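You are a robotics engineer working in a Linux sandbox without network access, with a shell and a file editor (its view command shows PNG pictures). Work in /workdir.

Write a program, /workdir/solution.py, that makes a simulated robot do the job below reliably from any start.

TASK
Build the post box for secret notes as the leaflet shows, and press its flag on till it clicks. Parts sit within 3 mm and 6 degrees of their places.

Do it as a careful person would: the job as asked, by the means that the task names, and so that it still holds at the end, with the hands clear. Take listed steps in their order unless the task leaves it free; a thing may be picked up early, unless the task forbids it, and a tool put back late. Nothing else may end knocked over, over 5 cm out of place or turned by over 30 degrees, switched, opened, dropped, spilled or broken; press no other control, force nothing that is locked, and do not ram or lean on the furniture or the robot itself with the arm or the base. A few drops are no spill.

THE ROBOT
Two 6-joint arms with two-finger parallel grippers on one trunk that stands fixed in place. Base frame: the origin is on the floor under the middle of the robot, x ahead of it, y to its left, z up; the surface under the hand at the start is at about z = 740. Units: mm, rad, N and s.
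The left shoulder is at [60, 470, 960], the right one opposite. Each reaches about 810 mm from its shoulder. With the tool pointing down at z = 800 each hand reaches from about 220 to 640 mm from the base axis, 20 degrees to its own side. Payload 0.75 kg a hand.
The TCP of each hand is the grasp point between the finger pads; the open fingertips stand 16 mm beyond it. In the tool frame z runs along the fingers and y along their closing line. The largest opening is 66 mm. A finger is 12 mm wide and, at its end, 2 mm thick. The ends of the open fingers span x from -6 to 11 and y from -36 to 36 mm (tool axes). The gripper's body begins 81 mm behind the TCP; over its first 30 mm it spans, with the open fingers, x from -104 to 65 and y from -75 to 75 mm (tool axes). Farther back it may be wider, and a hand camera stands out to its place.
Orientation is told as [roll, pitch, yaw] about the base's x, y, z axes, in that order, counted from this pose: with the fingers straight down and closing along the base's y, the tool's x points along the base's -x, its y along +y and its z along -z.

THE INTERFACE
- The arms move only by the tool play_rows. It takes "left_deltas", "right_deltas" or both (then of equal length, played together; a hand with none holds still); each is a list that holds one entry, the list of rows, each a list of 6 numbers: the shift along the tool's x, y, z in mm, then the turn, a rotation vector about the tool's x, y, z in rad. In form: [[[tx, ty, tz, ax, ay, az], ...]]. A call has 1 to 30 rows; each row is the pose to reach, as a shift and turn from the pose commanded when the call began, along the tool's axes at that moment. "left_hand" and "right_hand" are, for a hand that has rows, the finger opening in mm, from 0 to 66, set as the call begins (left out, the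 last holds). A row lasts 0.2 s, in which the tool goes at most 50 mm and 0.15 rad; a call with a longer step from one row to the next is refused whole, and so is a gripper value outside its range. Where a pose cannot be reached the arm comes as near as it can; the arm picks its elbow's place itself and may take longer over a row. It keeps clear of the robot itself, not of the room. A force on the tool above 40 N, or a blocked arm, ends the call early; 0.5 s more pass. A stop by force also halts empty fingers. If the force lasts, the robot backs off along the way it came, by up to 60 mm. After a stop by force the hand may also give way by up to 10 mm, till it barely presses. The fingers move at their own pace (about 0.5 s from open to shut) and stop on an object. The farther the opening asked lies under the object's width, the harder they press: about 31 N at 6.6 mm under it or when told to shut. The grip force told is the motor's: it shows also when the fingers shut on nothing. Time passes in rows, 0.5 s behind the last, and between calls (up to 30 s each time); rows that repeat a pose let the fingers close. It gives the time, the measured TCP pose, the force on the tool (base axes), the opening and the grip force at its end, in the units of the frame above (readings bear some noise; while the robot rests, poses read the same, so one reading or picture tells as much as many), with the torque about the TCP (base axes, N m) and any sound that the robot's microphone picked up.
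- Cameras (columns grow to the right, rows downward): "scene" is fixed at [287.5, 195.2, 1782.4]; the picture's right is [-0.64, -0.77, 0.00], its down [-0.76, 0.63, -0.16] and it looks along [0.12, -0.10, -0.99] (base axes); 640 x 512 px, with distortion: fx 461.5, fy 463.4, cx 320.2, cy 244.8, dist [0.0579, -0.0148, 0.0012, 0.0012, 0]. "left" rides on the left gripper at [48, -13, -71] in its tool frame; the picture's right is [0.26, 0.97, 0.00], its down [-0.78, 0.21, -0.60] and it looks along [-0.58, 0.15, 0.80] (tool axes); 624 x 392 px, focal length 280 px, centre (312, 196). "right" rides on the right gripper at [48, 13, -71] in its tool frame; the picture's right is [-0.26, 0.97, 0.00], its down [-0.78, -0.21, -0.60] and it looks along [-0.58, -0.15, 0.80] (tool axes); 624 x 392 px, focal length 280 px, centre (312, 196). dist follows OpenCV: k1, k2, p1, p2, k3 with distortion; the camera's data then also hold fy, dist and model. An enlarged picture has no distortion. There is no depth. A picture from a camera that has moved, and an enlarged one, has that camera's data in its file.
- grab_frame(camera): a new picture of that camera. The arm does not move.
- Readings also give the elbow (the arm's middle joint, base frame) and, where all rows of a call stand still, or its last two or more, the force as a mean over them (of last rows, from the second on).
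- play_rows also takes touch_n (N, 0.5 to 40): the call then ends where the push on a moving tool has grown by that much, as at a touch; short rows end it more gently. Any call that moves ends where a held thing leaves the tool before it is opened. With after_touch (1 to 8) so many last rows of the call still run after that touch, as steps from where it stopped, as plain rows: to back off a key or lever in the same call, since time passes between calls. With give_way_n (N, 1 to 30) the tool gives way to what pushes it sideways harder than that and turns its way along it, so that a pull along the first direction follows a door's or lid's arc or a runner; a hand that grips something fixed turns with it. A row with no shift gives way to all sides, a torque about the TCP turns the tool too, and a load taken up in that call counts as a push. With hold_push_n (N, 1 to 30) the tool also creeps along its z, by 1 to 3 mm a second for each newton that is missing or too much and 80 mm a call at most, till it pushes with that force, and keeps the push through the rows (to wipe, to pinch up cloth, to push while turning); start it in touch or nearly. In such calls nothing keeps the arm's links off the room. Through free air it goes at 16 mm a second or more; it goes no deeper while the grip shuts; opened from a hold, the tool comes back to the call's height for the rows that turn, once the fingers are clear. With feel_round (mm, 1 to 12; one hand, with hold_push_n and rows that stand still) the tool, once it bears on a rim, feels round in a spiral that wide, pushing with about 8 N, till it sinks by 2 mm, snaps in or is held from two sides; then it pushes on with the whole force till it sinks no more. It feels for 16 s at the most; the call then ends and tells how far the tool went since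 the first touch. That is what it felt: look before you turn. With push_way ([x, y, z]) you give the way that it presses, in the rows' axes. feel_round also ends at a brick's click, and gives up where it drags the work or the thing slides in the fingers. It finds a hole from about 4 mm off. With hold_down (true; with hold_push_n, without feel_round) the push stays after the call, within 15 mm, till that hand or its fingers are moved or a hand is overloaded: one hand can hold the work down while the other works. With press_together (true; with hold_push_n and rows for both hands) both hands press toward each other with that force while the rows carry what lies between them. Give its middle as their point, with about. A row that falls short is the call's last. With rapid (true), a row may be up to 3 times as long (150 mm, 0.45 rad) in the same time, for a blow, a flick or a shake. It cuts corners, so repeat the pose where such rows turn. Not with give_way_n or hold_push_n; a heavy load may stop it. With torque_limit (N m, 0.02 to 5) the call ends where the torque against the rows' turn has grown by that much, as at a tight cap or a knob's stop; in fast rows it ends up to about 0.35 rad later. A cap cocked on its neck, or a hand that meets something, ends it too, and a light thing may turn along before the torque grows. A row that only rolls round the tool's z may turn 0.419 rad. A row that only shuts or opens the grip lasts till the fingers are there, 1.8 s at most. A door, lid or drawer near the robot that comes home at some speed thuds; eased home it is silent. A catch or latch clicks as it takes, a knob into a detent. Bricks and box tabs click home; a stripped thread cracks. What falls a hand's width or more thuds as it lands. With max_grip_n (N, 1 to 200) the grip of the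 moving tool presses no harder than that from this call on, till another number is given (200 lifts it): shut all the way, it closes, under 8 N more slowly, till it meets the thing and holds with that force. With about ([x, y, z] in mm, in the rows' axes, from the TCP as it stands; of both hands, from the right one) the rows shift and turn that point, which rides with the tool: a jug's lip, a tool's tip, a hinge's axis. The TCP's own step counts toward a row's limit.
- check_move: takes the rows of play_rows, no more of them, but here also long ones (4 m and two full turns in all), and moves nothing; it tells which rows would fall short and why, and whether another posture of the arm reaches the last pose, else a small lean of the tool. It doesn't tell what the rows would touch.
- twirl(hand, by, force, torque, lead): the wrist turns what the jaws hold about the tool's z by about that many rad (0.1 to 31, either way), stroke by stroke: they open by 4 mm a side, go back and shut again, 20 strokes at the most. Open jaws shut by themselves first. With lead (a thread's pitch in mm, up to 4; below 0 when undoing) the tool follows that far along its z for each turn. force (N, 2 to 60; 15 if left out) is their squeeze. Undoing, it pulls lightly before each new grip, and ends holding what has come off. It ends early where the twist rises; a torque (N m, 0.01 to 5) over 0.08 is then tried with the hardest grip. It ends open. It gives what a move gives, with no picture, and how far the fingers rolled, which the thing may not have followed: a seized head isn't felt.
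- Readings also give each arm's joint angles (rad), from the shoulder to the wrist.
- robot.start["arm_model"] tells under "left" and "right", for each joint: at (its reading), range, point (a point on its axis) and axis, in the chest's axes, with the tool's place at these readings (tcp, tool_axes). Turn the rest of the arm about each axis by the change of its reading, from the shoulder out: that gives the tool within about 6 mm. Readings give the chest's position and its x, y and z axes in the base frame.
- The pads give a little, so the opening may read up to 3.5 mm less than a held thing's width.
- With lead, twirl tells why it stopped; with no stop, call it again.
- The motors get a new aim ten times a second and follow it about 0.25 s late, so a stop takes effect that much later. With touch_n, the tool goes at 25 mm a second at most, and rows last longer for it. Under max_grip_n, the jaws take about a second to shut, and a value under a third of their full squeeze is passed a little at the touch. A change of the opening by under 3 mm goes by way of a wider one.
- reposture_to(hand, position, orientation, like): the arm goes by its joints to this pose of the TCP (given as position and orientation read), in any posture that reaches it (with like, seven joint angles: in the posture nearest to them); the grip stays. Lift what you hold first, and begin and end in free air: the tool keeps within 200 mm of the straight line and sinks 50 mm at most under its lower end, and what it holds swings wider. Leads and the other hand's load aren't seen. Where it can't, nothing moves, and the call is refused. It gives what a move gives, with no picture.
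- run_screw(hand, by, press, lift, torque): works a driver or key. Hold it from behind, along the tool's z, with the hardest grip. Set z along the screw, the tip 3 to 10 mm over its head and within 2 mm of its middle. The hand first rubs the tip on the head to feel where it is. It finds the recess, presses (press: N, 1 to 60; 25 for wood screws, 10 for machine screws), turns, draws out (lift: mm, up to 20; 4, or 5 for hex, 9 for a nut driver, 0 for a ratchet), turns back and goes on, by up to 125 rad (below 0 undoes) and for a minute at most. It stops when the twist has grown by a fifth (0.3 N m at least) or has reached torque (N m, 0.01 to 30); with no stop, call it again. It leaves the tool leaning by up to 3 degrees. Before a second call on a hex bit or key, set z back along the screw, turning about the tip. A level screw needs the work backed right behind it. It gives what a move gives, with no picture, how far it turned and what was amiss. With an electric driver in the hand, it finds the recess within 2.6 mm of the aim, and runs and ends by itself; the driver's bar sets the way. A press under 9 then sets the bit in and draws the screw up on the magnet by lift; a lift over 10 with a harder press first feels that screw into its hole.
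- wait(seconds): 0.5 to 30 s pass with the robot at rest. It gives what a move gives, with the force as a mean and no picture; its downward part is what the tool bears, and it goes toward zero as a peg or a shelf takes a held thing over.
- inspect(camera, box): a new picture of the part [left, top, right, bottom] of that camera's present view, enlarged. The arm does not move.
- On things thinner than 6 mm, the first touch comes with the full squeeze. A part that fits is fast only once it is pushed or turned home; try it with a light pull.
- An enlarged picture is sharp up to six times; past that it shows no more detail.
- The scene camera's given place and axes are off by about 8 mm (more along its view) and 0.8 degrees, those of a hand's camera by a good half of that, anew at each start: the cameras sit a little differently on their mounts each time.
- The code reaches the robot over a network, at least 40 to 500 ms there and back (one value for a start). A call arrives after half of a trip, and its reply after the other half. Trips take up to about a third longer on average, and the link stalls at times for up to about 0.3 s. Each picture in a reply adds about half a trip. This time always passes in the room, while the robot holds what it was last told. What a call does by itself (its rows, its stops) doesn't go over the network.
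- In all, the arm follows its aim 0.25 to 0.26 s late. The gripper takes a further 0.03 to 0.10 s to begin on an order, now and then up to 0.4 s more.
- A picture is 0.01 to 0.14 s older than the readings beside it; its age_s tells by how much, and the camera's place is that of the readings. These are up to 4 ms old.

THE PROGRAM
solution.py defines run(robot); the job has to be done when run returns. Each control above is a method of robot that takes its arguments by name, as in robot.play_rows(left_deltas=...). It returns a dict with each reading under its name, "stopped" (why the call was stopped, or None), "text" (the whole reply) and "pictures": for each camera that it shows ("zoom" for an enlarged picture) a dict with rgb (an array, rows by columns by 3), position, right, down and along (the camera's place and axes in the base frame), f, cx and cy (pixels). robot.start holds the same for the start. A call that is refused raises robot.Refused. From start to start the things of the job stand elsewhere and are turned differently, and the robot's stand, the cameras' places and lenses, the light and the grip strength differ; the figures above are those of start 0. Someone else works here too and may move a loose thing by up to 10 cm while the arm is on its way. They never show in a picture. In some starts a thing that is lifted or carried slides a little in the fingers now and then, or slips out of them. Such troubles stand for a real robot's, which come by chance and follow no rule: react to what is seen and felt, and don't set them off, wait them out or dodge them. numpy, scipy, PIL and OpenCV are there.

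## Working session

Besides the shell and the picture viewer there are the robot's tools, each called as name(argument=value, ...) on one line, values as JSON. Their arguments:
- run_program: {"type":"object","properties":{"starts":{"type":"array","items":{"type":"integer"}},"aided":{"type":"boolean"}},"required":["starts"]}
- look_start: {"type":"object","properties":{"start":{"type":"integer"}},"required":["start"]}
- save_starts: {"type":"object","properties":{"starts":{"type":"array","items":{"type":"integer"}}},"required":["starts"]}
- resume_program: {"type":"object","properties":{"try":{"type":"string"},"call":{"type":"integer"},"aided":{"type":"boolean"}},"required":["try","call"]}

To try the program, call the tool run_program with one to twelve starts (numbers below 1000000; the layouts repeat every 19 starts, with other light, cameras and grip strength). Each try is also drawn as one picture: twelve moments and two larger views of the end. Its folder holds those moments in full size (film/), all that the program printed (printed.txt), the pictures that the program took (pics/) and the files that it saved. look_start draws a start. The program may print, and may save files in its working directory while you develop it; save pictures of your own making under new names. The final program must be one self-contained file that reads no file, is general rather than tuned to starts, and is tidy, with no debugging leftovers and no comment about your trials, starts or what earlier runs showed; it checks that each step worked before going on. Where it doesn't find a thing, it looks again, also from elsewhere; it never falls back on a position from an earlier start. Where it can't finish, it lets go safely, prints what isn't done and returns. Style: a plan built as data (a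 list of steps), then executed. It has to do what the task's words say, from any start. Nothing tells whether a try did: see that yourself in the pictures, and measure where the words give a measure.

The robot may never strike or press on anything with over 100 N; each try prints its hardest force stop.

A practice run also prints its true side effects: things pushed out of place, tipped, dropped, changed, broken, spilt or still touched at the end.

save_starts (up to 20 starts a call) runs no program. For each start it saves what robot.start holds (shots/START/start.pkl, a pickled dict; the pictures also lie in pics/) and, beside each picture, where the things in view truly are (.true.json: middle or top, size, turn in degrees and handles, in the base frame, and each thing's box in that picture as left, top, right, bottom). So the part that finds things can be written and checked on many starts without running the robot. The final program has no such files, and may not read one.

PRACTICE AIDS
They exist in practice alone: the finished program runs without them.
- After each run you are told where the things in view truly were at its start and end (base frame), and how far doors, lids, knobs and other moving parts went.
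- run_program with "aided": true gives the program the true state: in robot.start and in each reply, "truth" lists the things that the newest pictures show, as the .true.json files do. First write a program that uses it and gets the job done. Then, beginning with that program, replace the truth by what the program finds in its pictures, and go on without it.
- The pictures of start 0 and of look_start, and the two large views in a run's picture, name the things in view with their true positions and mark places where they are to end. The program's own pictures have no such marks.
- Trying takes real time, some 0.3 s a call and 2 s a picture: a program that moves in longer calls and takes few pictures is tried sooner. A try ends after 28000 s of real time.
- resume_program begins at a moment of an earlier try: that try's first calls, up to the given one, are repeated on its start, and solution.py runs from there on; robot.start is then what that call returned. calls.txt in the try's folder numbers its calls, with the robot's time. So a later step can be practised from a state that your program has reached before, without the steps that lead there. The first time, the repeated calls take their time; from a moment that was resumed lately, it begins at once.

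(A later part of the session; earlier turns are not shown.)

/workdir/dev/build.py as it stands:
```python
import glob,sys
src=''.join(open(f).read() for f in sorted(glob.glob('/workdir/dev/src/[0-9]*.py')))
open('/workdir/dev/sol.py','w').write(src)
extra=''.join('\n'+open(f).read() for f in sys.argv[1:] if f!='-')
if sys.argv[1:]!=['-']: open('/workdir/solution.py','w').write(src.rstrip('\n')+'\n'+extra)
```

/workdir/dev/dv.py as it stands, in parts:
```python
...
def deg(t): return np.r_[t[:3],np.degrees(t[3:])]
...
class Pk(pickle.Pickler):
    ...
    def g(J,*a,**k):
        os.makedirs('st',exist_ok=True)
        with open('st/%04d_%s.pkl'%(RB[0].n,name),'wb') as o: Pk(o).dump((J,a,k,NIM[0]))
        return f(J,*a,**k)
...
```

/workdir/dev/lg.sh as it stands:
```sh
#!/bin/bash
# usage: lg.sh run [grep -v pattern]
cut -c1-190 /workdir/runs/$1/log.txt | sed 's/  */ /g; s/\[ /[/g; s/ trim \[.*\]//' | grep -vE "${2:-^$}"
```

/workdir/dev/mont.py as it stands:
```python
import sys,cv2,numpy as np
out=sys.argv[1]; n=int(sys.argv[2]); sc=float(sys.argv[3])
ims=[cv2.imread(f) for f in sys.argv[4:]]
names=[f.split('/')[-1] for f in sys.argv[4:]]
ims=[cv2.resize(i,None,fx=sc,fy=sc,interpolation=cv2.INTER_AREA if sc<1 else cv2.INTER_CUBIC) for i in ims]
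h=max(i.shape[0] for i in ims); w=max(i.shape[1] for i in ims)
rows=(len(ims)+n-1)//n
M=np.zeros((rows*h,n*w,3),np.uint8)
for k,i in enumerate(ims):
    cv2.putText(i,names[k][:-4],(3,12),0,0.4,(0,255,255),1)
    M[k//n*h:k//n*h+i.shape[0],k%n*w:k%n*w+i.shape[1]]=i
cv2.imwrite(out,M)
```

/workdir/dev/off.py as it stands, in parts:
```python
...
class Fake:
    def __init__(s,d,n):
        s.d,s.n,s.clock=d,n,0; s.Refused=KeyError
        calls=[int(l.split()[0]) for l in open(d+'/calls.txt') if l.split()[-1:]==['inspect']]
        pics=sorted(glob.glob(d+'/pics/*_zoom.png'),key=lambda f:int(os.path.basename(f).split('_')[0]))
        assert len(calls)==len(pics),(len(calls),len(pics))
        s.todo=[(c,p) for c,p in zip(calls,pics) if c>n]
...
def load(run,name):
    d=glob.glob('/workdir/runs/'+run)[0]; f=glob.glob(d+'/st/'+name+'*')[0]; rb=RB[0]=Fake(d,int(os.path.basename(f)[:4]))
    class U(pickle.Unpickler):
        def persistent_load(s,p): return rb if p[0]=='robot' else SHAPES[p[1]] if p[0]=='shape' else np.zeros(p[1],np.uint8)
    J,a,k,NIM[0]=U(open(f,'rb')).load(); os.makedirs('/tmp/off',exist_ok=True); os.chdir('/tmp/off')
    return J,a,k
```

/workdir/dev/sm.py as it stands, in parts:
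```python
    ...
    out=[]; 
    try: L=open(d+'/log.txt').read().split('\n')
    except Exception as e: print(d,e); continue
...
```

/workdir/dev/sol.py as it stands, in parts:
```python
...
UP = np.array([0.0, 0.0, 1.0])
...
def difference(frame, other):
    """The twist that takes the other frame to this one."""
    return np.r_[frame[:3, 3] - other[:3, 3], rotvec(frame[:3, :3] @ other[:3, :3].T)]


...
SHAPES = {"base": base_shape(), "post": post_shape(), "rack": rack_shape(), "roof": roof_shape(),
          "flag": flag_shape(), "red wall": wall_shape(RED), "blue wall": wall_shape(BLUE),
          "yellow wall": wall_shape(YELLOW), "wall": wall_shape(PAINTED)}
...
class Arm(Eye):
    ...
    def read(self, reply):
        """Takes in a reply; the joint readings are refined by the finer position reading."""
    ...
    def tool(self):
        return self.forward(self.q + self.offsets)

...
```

View /tmp/a.png

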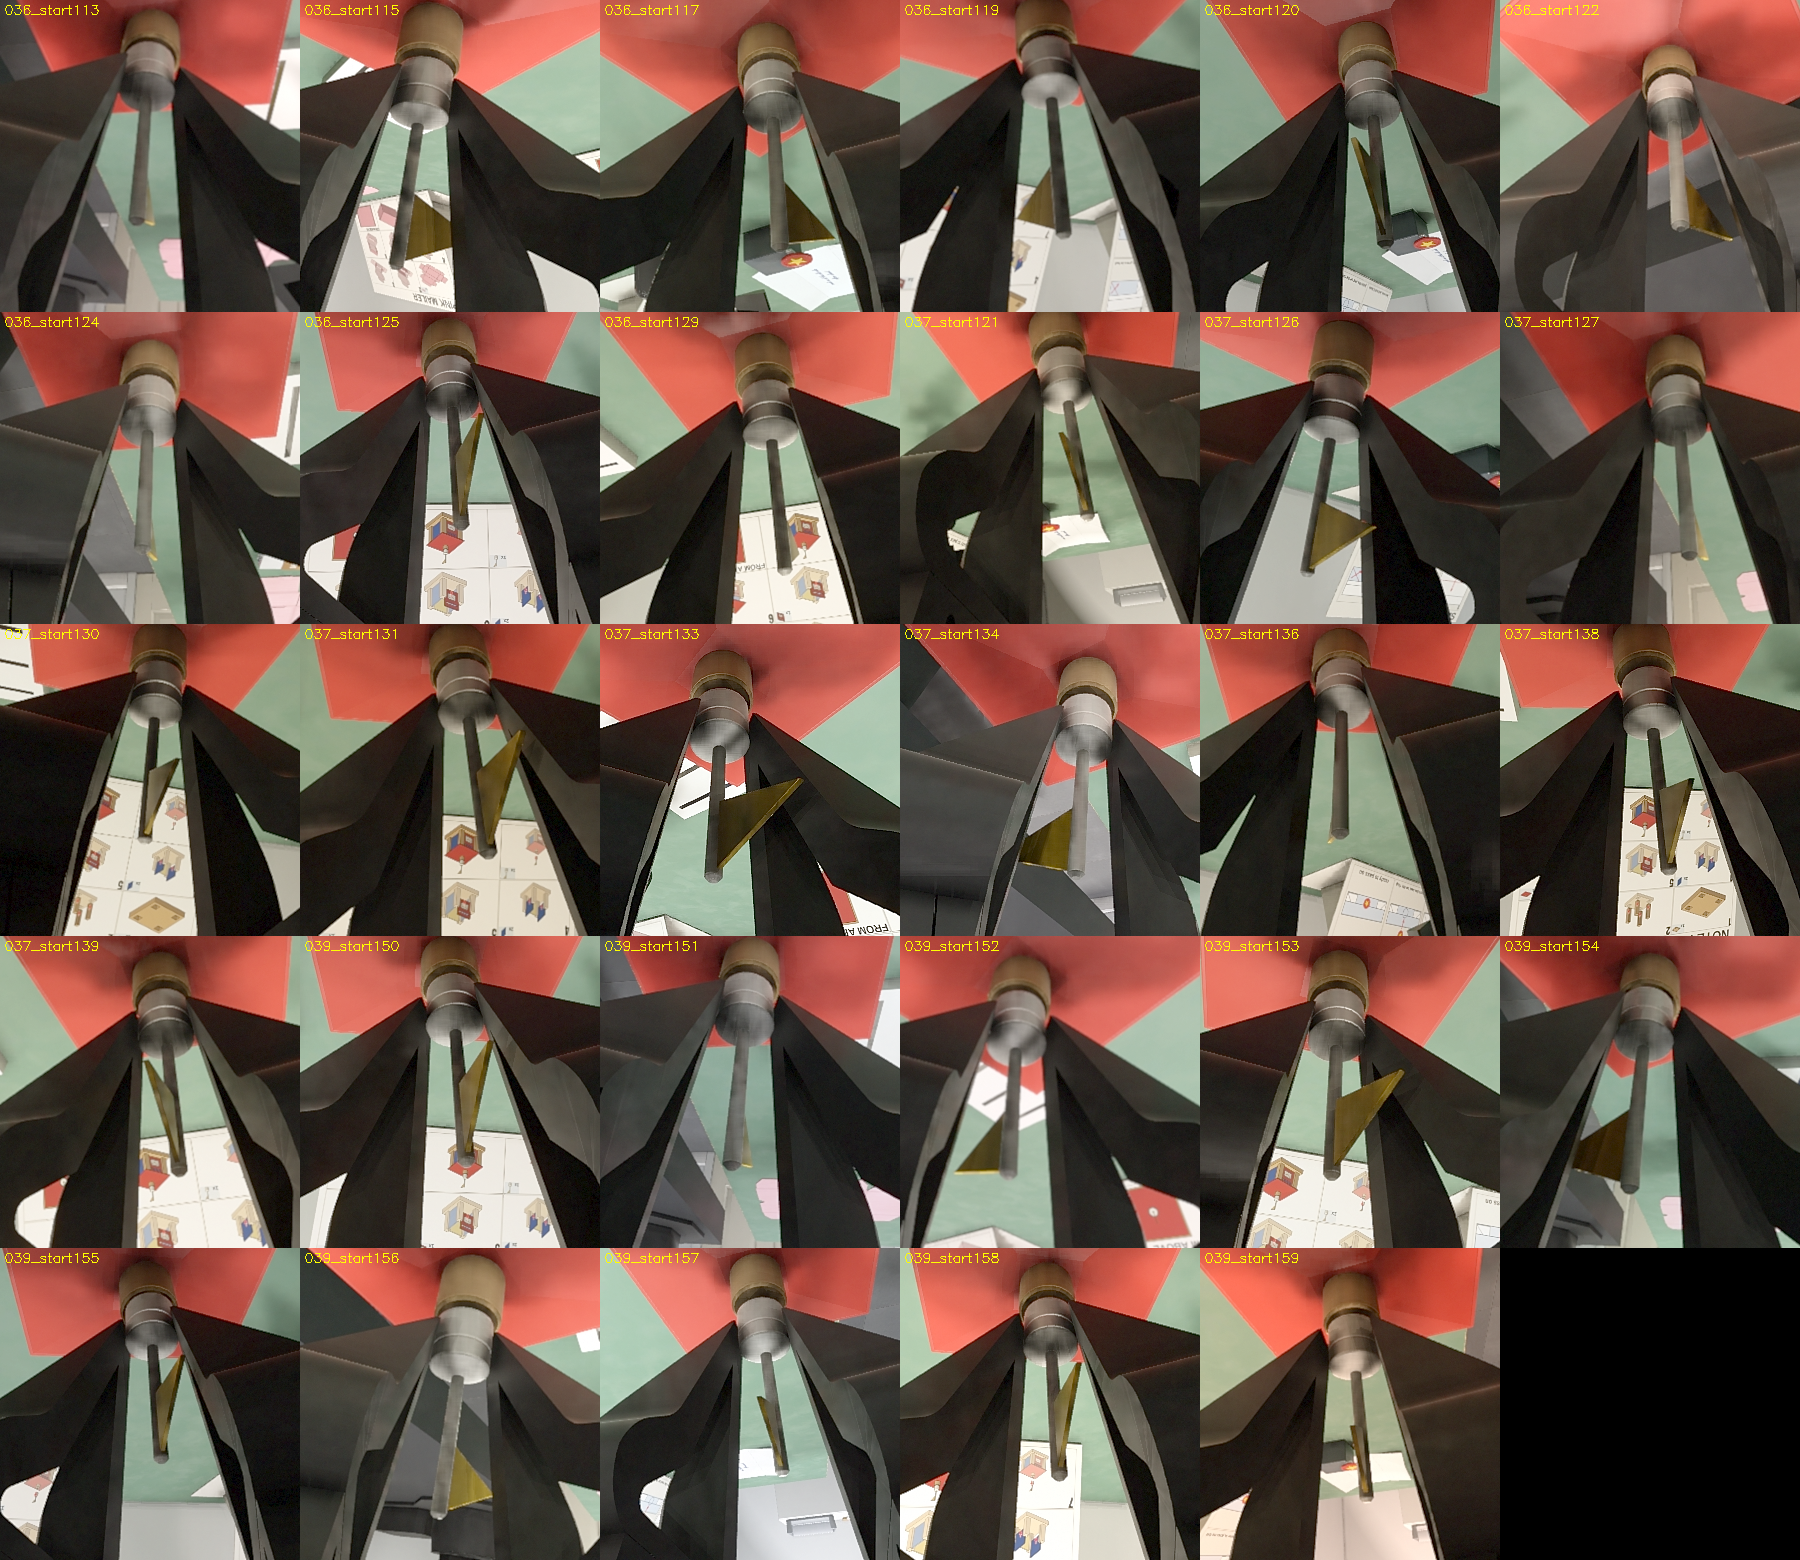

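```bash
cd /workdir; for r in 039_start150 039_start159; do dev/lg.sh $r "sink| sight " | grep -B6 -A8 "can't make out the post"; done; dev/lg.sh 039_start159 | awk '/build left post/{n++} n==1' | head -70
```

```text
 143 377 v032 examine 0.86 0.83 0.89 [0.89 0.34 0.19] [0.49 -0.81 -0.62]
 143 377 build left post 0.15 [294.09 155.92 740. ] [-42. -42. 6.] [0. 0. 62.] 10.0
 146 393 v033 spot 0.91 0.91 [296.52 154.26 740.72] 0.1
 150 401 l down [0.04 -0.05 0.84 0.02 0.13 0.15] F [-2.3 1.7 1.4] w 35.9
 151 403 l closed [0.26 -0.19 0.8 0.03 0.14 0.15] F [-1.7 1.8 1.6] w 19.1
 158 426 v034 gauge part [0.24, 0.42] box [0.71, 0.85] (0, 30) base [334.41 -1.62 740.01] 6.97
stand the second post in the base: can't make out the post at the box
 170 455 v041 clutter 847
 170 455 edge 252.0
 170 455 build left post 0.47 [291.33 470.18 944.43] [42. 42. 6.] [0. 0. 62.] 10.0
 178 497 v042 gauge part [0.82, 0.87] box [0.9, 0.87] (0, 12) base [334.55 -2.86 740.1 ] 6.98
 184 507 v043 gauge part [0.83, 0.87] box [0.9, 0.89] (0, 5.0) base [334.44 -2.77 740.11] 6.95
 184 507 l ready [0.69 -0.25 22.25 -0.05 0.01 -0.06] F [0.3 -1. 0.3] w 19.1
 191 522 v044 gauge part [0.77, 0.73] box [0.89, 0.83] (0, 5.0) base [334.41 -2.75 740.24] 7.03
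 191 522 l tried [-0.11 -0.19 8.55 0.1 0.1 0.01] F [-0.7 1.2 1. ] w 19.1 8.6
 236 598 v046 examine 0.88 0.87 0.89 [0.92 0.25 0.24] [0.13 -0.32 -0.42]
 236 598 build left post 0.02 [425.25 323.08 740. ] [42. -42. 6.] [0. 0. 62.] 10.0
 239 616 v047 spot 0.79 0.79 [426.16 322.96 741.03] -0.4
 243 624 l down [0.54 -0.97 -0.65 0.02 -0.18 0.12] F [2. -1. -1.5] w 36.1
 244 627 l closed [0.42 -0.96 -0.46 -0.01 -0.18 -0.06] F [2.2 -1.6 0.3] w 19.2
 252 660 v048 gauge part [0.25, 0.27] box [0.75, 0.89] (0, 30) base [341.02 69.31 737.77] -70.74
stand the third post in the base: can't make out the post at the box
 263 690 v054 clutter 825
 263 690 edge 252.0
 263 690 build left post 0.02 [291.61 470.51 944.95] [42. -42. 6.] [0. 0. 62.] 10.0
 268 720 v055 gauge part [0.77, 0.72] box [0.91, 0.89] (0, 12) base [341.48 69.41 739.39] -70.68
 276 733 v056 gauge part [0.75, 0.81] box [0.93, 0.88] (0, 5.0) base [341.55 69.11 739.32] -70.73
 276 733 l ready [0.29 0.63 22.35 -0.3 -0.2 -0.2 ] F [-0.4 -0.1 1.5] w 19.2
 283 750 v057 gauge part [0.73, 0.72] box [0.9, 0.88] (0, 5.0) base [341.39 69.57 739.26] -70.74
 283 750 l tried [-0.17 0.12 8.25 -0.09 0.22 0.23] F [-0.1 0. 1.4] w 19.2 8.3
 81 219 build left post 0.13 [362.4 246.01 740. ] [42. 42. 6.] [0. 0. 62.] 10.0
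 84 240 v023 spot 0.83 0.83 [362.56 246.73 740.99] -1.2
 89 250 l down [0.01 -0.35 -0.27 -0.02 0.03 -0.01] F [-0.9 -0.1 -1.1] w 35.8
 90 252 l closed [1.03 -0.19 0.32 0.05 -0.16 -0.16] F [-1.6 -0.1 -0.7] w 19.1
 100 296 v024 gauge part [0.61, 0.55] box [0.86, 0.9] (0, 12) base [342.94 66.23 739.42] -70.36
 105 308 l sink [1.46 0.78 24.38 0.16 -0.32 -0.1 ] F [-2.1 2.9 0.8] w 19.1
 106 310 l sink [0.89 0.48 22.5 0.12 -0.19 0.15] F [-0.5 1.8 1.4] w 19.1
 108 310 v025 gauge part [0.68, 0.74] box [0.87, 0.87] (0, 5.0) base [342.78 66.17 739.49] -70.53
 108 310 l ready [0.9 0.17 19.65 -0.13 -0.24 0.11] F [-0.5 1.8 1.4] w 19.1
 109 315 l sink [0.41 -0.09 18.04 -0.14 -0.19 0.07] F [-0.5 0.8 0.7] w 19.1
 110 318 l sink [-0.32 -0.17 15.66 -0.13 -0.06 0.05] F [-0.3 0.4 2. ] w 19.1
 111 320 l sink [-0.23 -0.35 13.16 -0.19 -0.1 0.05] F [-0.7 0.2 1.7] w 19.1
 112 324 l sink [-0.17 -0.49 9.58 -0.16 -0.09 0.08] F [0.2 -0.2 2.7] w 19.1
 114 324 v026 gauge part [0.59, 0.7] box [0.88, 0.86] (0, 5.0) base [342.85 66.53 739.31] -70.45
 114 324 l tried [-0.35 -0.38 10.48 -0.26 -0.2 -0.04] F [0.2 -0.2 2.7] w 19.1 10.6
 115 328 l sink [-0.49 -0.49 6.46 -0.23 -0.19 -0. ] F [0.4 0.2 1.8] w 19.1
 116 330 l sink [-0.78 -0.66 5.77 -0.45 -0.18 -0.18] F [-0.6 -0.8 9.2] w 19.1
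 118 330 v027 gauge part [0.63, 0.63] box [0.87, 0.87] (0, 5.0) base [343.02 66.38 739.15] -70.56
 118 330 l pressed [-0.57 -0.27 8.23 -0.03 0.17 -0.12] F [-0.6 -0.8 9.2] w 19.1 8.3
 120 330 v028 gauge part [0.54, 0.63] box [0.89, 0.87] (0, 5.0) base [342.98 66.42 739.17] -70.56
 120 330 l pressed [-0.5 -0.29 8.24 -0.08 -0.09 -0.12] F [-0.6 -0.8 9.2] w 19.1 8.3
 121 337 l sink [-1.27 -0.72 8.18 -0.22 0.3 -0.19] F [-1.5 0.1 13.3] w 19.1
 122 340 l sink [-1.64 -1.41 8.11 -0.44 0.48 -0.14] F [-3.6 5. 14.4] w 19.1
 123 342 l sink [-1.81 -1.37 8.11 -0.35 0.53 -0.07] F [-4.5 6.7 15.5] w 19.1
 125 342 v029 gauge part [0.56, 0.67] box [0.89, 0.85] (0, 5.0) base [343.77 66.12 739.06] -70.67
 125 342 l pressed [-0.77 -0.27 8.22 0.11 0.19 0.04] F [-4.5 6.7 15.5] w 19.1 8.3
 126 347 l sink [-1.55 -0.36 8.2 0.08 0.43 -0.02] F [-3.6 3.8 18.7] w 19.1
 127 350 l sink [-2. -0.98 8.05 -0.17 0.44 -0.04] F [-5.4 6.9 20.4] w 19.3
 128 352 l sink [-2.41 -1.38 6.95 -0.16 0.48 -0.02] F [-4.7 5.9 22.2] w 19.4
 130 352 v030 gauge part [0.54, 0.58] box [0.88, 0.86] (0, 5.0) base [344.62 65.49 739.31] -70.96
 130 352 l pressed [-0.62 -0.06 7.56 0.62 -0.47 0.24] F [-4.7 5.9 22.2] w 19.4 7.8
 134 366 l sink [2.68 1.35 23.69 -0.06 -0.78 -0.03] F [-2.7 3.6 -0.1] w 19.3
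 135 368 l sink [0.33 -0.08 24.03 -0.3 -0.22 0.03] F [-1.8 1.5 1.8] w 19.3
 137 368 v031 gauge part [0.71, 0.64] box [0.89, 0.81] (0, 5.0) base [339.78 68.31 739.24] -70.21
 137 368 l ready [-5.2 -3.29 21.81 -0.17 0.35 -0.78] F [-1.8 1.5 1.8] w 19.3
 138 372 l sink [-4.2 -1.75 19.27 0.06 0.29 -0.53] F [0.6 -0.9 0.8] w 19.3
 139 374 l sink [-3.36 -0.9 19.15 0.29 0.12 -0.37] F [0.7 1.3 4.1] w 19.3
 140 377 l sink [-2.73 -0.78 19.13 0.31 0.09 0.17] F [-1.3 0.6 6.9] w 19.3
 141 382 l sink [-2.79 -1.04 19.07 0.21 0.01 0.11] F [-2. 0.9 11.4] w 19.3
 142 389 l sink [-5.3 -2.63 18.85 -0.22 0.7 -0.13] F [-2. 1.6 18.3] w 19.3
 144 389 v032 gauge part [0.59, 0.68] box [0.89, 0.87] (0, 5.0) base [340.66 68.06 739.67] -70.58
 144 389 l tried [-3.96 -1.58 16.87 -0.17 0.29 0.19] F [-2. 1.6 18.3] w 19.3 16.9
 148 401 l sink [0.5 0.21 26.22 0.02 0.19 -0.13] F [0.7 -0.1 1.6] w 19.3
 149 404 l sink [1.12 0.3 22.5 0.06 0.02 0.2 ] F [-0.8 1.1 1.4] w 19.3
 151 404 v033 gauge part [0.84, 0.8] box [0.9, 0.88] (0, 5.0) base [340.76 68.09 739.11] -70.56
 151 404 l ready [0.49 -0.04 19.79 0.06 0.5 0.32] F [-0.8 1.1 1.4] w 19.3
 152 409 l sink [0.63 0.18 16.88 0.1 0.35 0.27] F [-0.5 1.2 0.8] w 19.3
 153 411 l sink [0.95 0.46 15.87 0.14 0.24 0.25] F [-2.7 2.8 0.9] w 19.3
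 154 414 l sink [-1.4 -0.72 13.42 -0.1 0.71 -0.04] F [0.1 -1.3 1.2] w 19.3
 155 417 l sink [-1.22 -0.75 13.03 -0.18 0.67 -0.13] F [-2.3 3.1 5.8] w 19.3
 157 417 v034 gauge part [0.84, 0.68] box [0.89, 0.88] (0, 5.0) base [340.98 67.95 738.79] -70.59
 157 417 l tried [-0.87 -0.62 13.49 -0.23 0.76 0.15] F [-2.3 3.1 5.8] w 19.3 13.7
 160 427 l sink [0.76 0.86 24.12 0.11 0.3 -0.08] F [0.4 -0.5 0.1] w 19.3
 161 429 l sink [0.87 1.1 23.05 0.13 0.28 -0.13] F [-1.7 0.2 1.6] w 19.3
 163 429 v035 gauge part [0.81, 0.8] box [0.89, 0.88] (0, 5.0) base [340.66 67.8 739.12] -70.6
 163 429 l ready [0.67 0.97 22.58 0.35 0.41 -0.2 ] F [-1.7 0.2 1.6] w 19.3
 164 434 l sink [-0.68 -0.24 20.89 0.17 0.87 0.11] F [0.1 -0.2 0.7] w 19.3
 165 437 l sink [-0.85 -0.21 18.71 0.1 0.89 0. ] F [0.3 -0.3 0.7] w 19.3
 166 440 l sink [2.36 -2.05 14.1 -0.3 0.35 0.46] F [-1.4 2.9 3.7] w 19.3
 167 442 l sink [0.82 -2.09 14.08 -0.24 0.44 0.43] F [-1.3 1.8 3.8] w 19.3
 168 445 l sink [-1.66 -2.23 13.84 -0.07 0.95 -0.01] F [-3. 2.2 10.6] w 19.3
 170 445 v036 gauge part [0.86, 0.74] box [0.89, 0.85] (0, 5.0) base [341.07 67.99 739.13] -70.68
 170 445 l tried [-0.73 -2.32 14.01 -0.52 0.11 0.12] F [-3. 2.2 10.6] w 19.3 14.1
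 173 455 l sink [-0.81 -0.17 22.85 -0.08 0.14 0.13] F [0.4 -0.9 1.4] w 19.3
 174 456 l sink [-0.76 -0.16 21.77 -0.07 0.18 0.21] F [0.7 -0.9 1.4] w 19.3
 176 456 v037 gauge part [0.87, 0.75] box [0.89, 0.87] (0, 5.0) base [341.31 67.82 739.28] -70.65
 176 456 l ready [-0.61 -0.1 21.61 -0.19 0.16 0.24] F [0.7 -0.9 1.4] w 19.3
 177 460 l sink [1.37 0.58 19.28 -0.11 -0.31 0.07] F [-1.5 1.7 0.7] w 19.3
 178 462 l sink [1.1 0.08 16.42 -0.26 -0.3 -0.13] F [1.2 -0.6 0.7] w 19.3
 179 464 l sink [0.94 0.11 16.09 -0.27 -0.28 -0.17] F [0.4 -0.7 0.5] w 19.3
```

```bash
cd /workdir/runs; python ../dev/mont.py /tmp/a.png 2 0.75 039_start150/v034.jpg 039_start150/v042.jpg 039_start159/v048.jpg 039_start159/v055.jpg 039_start159/v024.jpg 039_start159/v028.jpg 039_start159/v031.jpg 039_start159/v033.jpg
```

```text
(no output)
```

View /tmp/a.png

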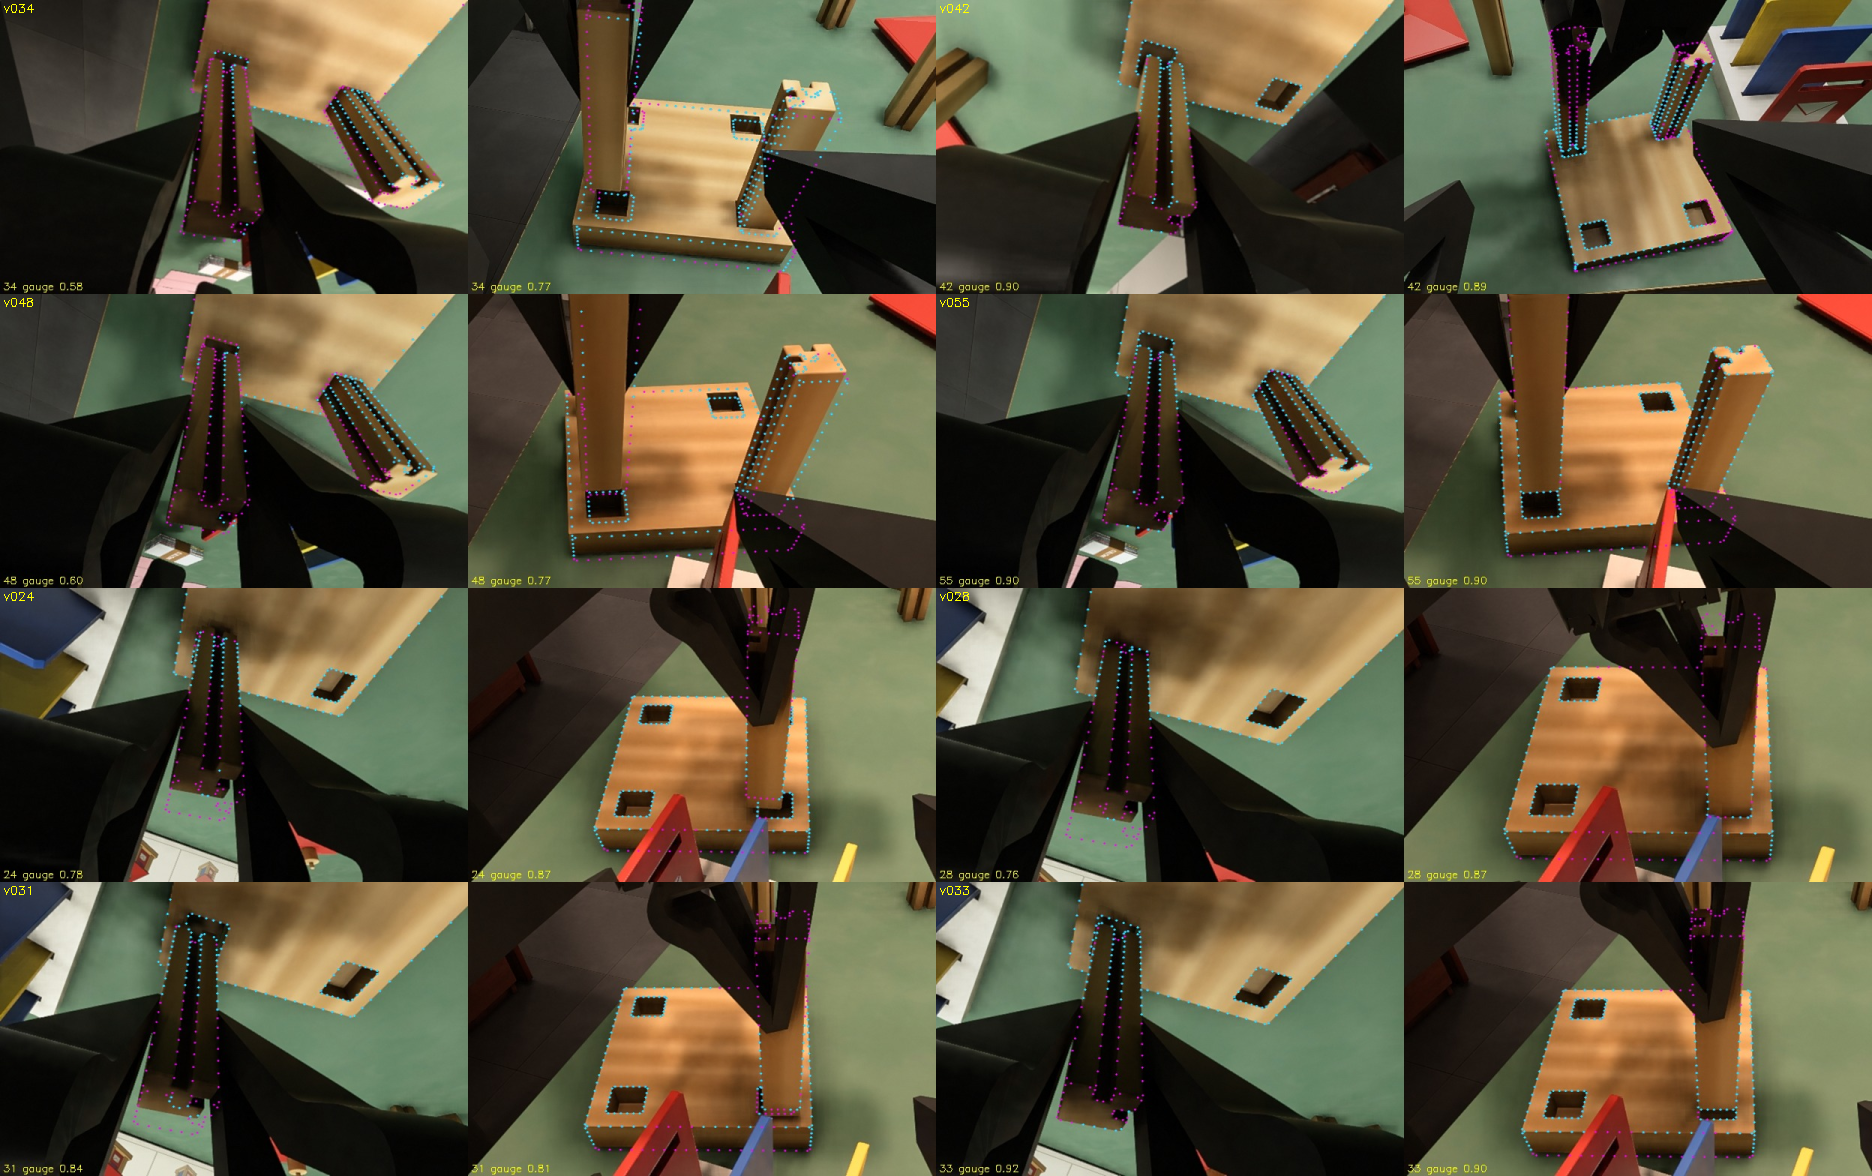

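```bash
cd /workdir/dev; python build.py -; cat > /tmp/sl.py <<'E'
exec(open('/workdir/dev/off.py').read())
def st(f):
    class U(pickle.Unpickler):
        def persistent_load(s,p): return None if p[0]=='robot' else SHAPES[p[1]] if p[0]=='shape' else None
    return U(open(f,'rb')).load()
rows=[]
for d in sorted(glob.glob('/workdir/runs/03[679]_*')):
    first=None
    for f in sorted(glob.glob(d+'/st/*')):
        n=os.path.basename(f)
        if 'gauge' in n:
            J,a,k,_=st(f); arm=a[0]
            if first is None: first=(arm.grip,arm.grasp.pinch,arm.load.kind,n)
            last=arm.grip; down=arm.tool[:3,:3].T@-UP
        elif first and ('examine' in n or 'spot' in n):
            x=deg(difference(last@first[1],first[0]@first[1]))
            rows.append((d[-12:],first[2],first[3],x,down)); first=None
print(len(rows))
for r in rows:
    if np.abs(r[3][:3]).max()>2.3 or np.abs(r[3][3:]).max()>2.5: print(*r)
for kind in ('post','wall','roof','flag'):
    X=np.array([r[3] for r in rows if kind in r[1]]); print(kind,len(X),np.median(X,0),1.48*np.median(np.abs(X-np.median(X,0)),0))
E
python /tmp/sl.py
```

```text
311
036_start113 flag 0504_gauge.pkl [-0.64  0.34  2.82 -0.02  0.76  0.03] [0.18 0.02 0.98]
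036_start115 blue wall 0372_gauge.pkl [-0.17  0.3   5.66  0.23  0.9   0.16] [0.2  0.   0.98]
036_start117 post 0178_gauge.pkl [ 0.77 -1.65  7.18 -0.04  0.27 -0.07] [ 0.17 -0.    0.98]
036_start117 blue wall 0321_gauge.pkl [ 2.4   0.38  3.15 -0.05 -0.08 -0.05] [0.35 0.   0.94]
036_start117 blue wall 0359_gauge.pkl [0.83 0.3  4.5  0.07 0.07 0.17] [0.18 0.   0.98]
036_start117 flag 0468_gauge.pkl [ 0.5   0.35  3.67 -0.71  2.83 -3.56] [ 0.21 -0.03  0.98]
036_start119 roof 0512_gauge.pkl [-0.04  0.36  2.47  1.29 -0.24  1.83] [ 0.48 -0.01  0.88]
036_start119 flag 0545_gauge.pkl [ 0.02  0.13  2.45 -1.02  0.06 -2.18] [ 0.34 -0.01  0.94]
036_start120 post 0122_gauge.pkl [ 1.6   0.2   2.32 -0.52 -0.9   0.05] [0.15 0.01 0.99]
036_start122 post 0277_gauge.pkl [-2.94 -0.11  1.44 -0.12  2.06 -0.5 ] [0.25 0.01 0.97]
036_start126 post 0073_gauge.pkl [ 0.86 -0.12  3.16 -0.11  0.47  0.05] [0.2  0.01 0.98]
036_start126 post 0154_gauge.pkl [ 0.48  0.07  3.08 -0.2   0.84 -0.21] [0.36 0.   0.93]
036_start127 post 0085_gauge.pkl [-0.5   0.53  2.63  0.53  0.82  0.46] [ 0.18 -0.    0.98]
037_start121 post 0188_gauge.pkl [ 2.58 -0.3   6.91  0.34  0.36  0.3 ] [ 0.21 -0.01  0.98]
037_start121 flag 0479_gauge.pkl [-1.22  0.01  2.32 -0.7  -0.92 -1.88] [ 0.33 -0.01  0.95]
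037_start127 post 0206_gauge.pkl [ 2.99 -0.79 -1.94  0.74 -0.71  1.97] [0.34 0.   0.94]
037_start127 red wall 0432_gauge.pkl [0.86 0.16 4.48 0.32 0.18 0.44] [ 0.17 -0.    0.98]
037_start130 post 0179_gauge.pkl [-1.53 -0.46  4.03 -0.18 -0.34  0.2 ] [0.16 0.01 0.99]
037_start130 blue wall 0304_gauge.pkl [ 0.84  0.52 -2.73  0.11  0.77  0.13] [ 0.35 -0.01  0.94]
037_start131 post 0115_gauge.pkl [-3.9   0.31 -1.69  0.84  2.11 -1.09] [ 0.33 -0.    0.94]
037_start131 post 0166_gauge.pkl [ 4.9  -1.87 -3.36 -2.04 -5.71  0.06] [ 0.06 -0.01  1.  ]
037_start131 blue wall 0389_gauge.pkl [-4.48 -0.47 -2.06 -0.1  -0.18 -0.16] [0.16 0.01 0.99]
037_start131 blue wall 0430_gauge.pkl [-0.27  0.25  2.86  0.2   0.48  0.24] [ 0.18 -0.    0.98]
037_start131 roof 0508_gauge.pkl [ 2.15 -0.37 13.56  0.04  0.34  4.21] [0.17 0.02 0.99]
037_start131 flag 0538_gauge.pkl [0.37 0.67 3.65 0.8  2.27 1.  ] [ 0.22 -0.    0.98]
037_start134 blue wall 0284_gauge.pkl [0.94 0.11 4.6  0.16 0.28 0.55] [ 0.34 -0.    0.94]
037_start134 roof 0398_gauge.pkl [-0.26 -0.02  1.97  0.31 -0.54  3.13] [ 0.18 -0.    0.98]
037_start134 flag 0456_gauge.pkl [ 0.67 -0.05 -0.04  0.24  0.1   2.6 ] [0.16 0.01 0.99]
037_start135 post 0203_gauge.pkl [ 7.16 -1.66  7.28 -1.41 -7.64  1.11] [0.08 0.02 1.  ]
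037_start135 post 0240_gauge.pkl [-1.28  0.49  2.34  0.2   0.89  1.  ] [ 0.18 -0.01  0.98]
037_start136 post 0208_gauge.pkl [ 0.24 -2.66 -0.62 -1.24 -0.37  0.52] [0.35 0.02 0.94]
037_start136 post 0273_gauge.pkl [-0.01 -2.63 -0.83 -0.47  0.09  0.48] [ 0.19 -0.    0.98]
037_start136 blue wall 0344_gauge.pkl [-2.62 -0.32  1.26  0.03  0.93  0.33] [0.2  0.   0.98]
037_start136 flag 0523_gauge.pkl [-7.44  0.69  0.3  -0.56  0.96 -2.79] [0.18 0.   0.98]
039_start150 post 0156_gauge.pkl [1.01 0.24 2.48 0.13 0.43 0.65] [0.18 0.   0.98]
039_start151 blue wall 0299_gauge.pkl [-0.91 -0.2  -2.63  0.03 -0.08 -0.01] [0.34 0.01 0.94]
039_start152 post 0259_gauge.pkl [ 2.11 -0.83  4.14 -0.63  1.47  0.14] [0.35 0.   0.94]
039_start153 post 0176_gauge.pkl [ 0.51 -0.16  2.34 -0.1   0.45  0.21] [ 0.18 -0.01  0.98]
039_start153 post 0225_gauge.pkl [-1.35 -0.28  3.33 -0.18 -1.31 -0.12] [ 0.16 -0.    0.99]
039_start153 flag 0473_gauge.pkl [  3.98  -1.04   4.56  -0.23 -24.15  -0.02] [-0.25  0.    0.97]
039_start153 flag 0578_gauge.pkl [-0.18 -0.25 -0.12 -0.29  2.94 -0.19] [ 0.22 -0.    0.98]
039_start155 blue wall 0325_gauge.pkl [2.14 0.98 2.81 0.37 0.06 0.05] [ 0.33 -0.01  0.94]
039_start155 flag 0478_gauge.pkl [-4.37  3.46  3.55  1.54  3.59 -0.53] [ 0.24 -0.04  0.97]
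039_start156 post 0170_gauge.pkl [-1.67  0.92  5.34  0.56  2.74 -1.11] [ 0.22 -0.02  0.98]
039_start156 post 0203_gauge.pkl [ 0.5  -0.24  3.85 -0.19  0.33 -0.54] [0.19 0.   0.98]
039_start157 roof 0527_gauge.pkl [-1.69 -0.02  2.85 -0.28 -1.19 -0.07] [0.49 0.   0.87]
039_start159 post 0098_gauge.pkl [ 2.   -0.44  8.19 -1.13  4.2   0.45] [0.25 0.02 0.97]
039_start159 flag 0560_gauge.pkl [-3.33  0.01  1.23 -0.03  0.74  0.05] [ 0.34 -0.    0.94]
post 130 [ 0.2  -0.06  0.26  0.01  0.06  0.11] [0.81 0.41 1.25 0.56 0.43 0.45]
wall 121 [-0.05  0.11 -0.43  0.07  0.01  0.07] [0.55 0.5  0.65 0.2  0.24 0.3 ]
roof 30 [-0.22 -0.03  0.83 -0.01  0.01  0.12] [0.64 0.45 0.57 0.23 0.29 0.57]
flag 30 [-0.25  0.12  1.26 -0.02  0.49 -0.03] [0.95 0.37 1.19 0.39 1.05 0.38]
```

```bash
cd /workdir/dev; cat > /tmp/fl2.py <<'E'
exec(open('/workdir/dev/off.py').read())
def pics(d):
    calls=[int(l.split()[0]) for l in open(d+'/calls.txt') if l.split()[-1:]==['inspect']]
    p=sorted(glob.glob(d+'/pics/*_zoom.png'),key=lambda f:int(os.path.basename(f).split('_')[0]))
    return dict(zip(calls,p))
out=[]
for d in sorted(glob.glob('/workdir/runs/03[679]_*')):
    L=open(d+'/log.txt').read().split('\n'); on=False; g=[]
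    for l in L:
        if ' build ' in l: on=' flag ' in l
        if on and ' gauge ' in l: g.append(int(l.split()[0]))
    if g:
        P=pics(d); rgb=cv2.imread(P[g[-1]-1])[:,:,::-1].astype(np.float32)
        s=cv2.GaussianBlur(rgb,(0,0),0.8)
        y=np.log((s[...,:2].min(2)+4)/(s[...,2]+4))-1.0*np.abs(np.log((s[...,0]+4)/(s[...,1]+4))-0.25)*0.5
        im=cv2.cvtColor((np.clip(y/1.0,0,1)*255).astype(np.uint8),cv2.COLOR_GRAY2BGR)
        im=im[80:,162:462].copy()
        cv2.putText(im,d[-12:],(4,14),0,.45,(0,255,255),1); out.append(im)
while len(out)%6: out.append(out[0]*0)
cv2.imwrite('/tmp/a.png',cv2.resize(np.vstack([np.hstack(out[i:i+6]) for i in range(0,len(out),6)]),None,fx=.75,fy=.75,interpolation=cv2.INTER_AREA))
E
python /tmp/fl2.py; ls ../runs/039_start159 | grep -v '^v'
```

```text
calls.txt
film
film.png
log.txt
pics
printed.txt
solution.py
st
```

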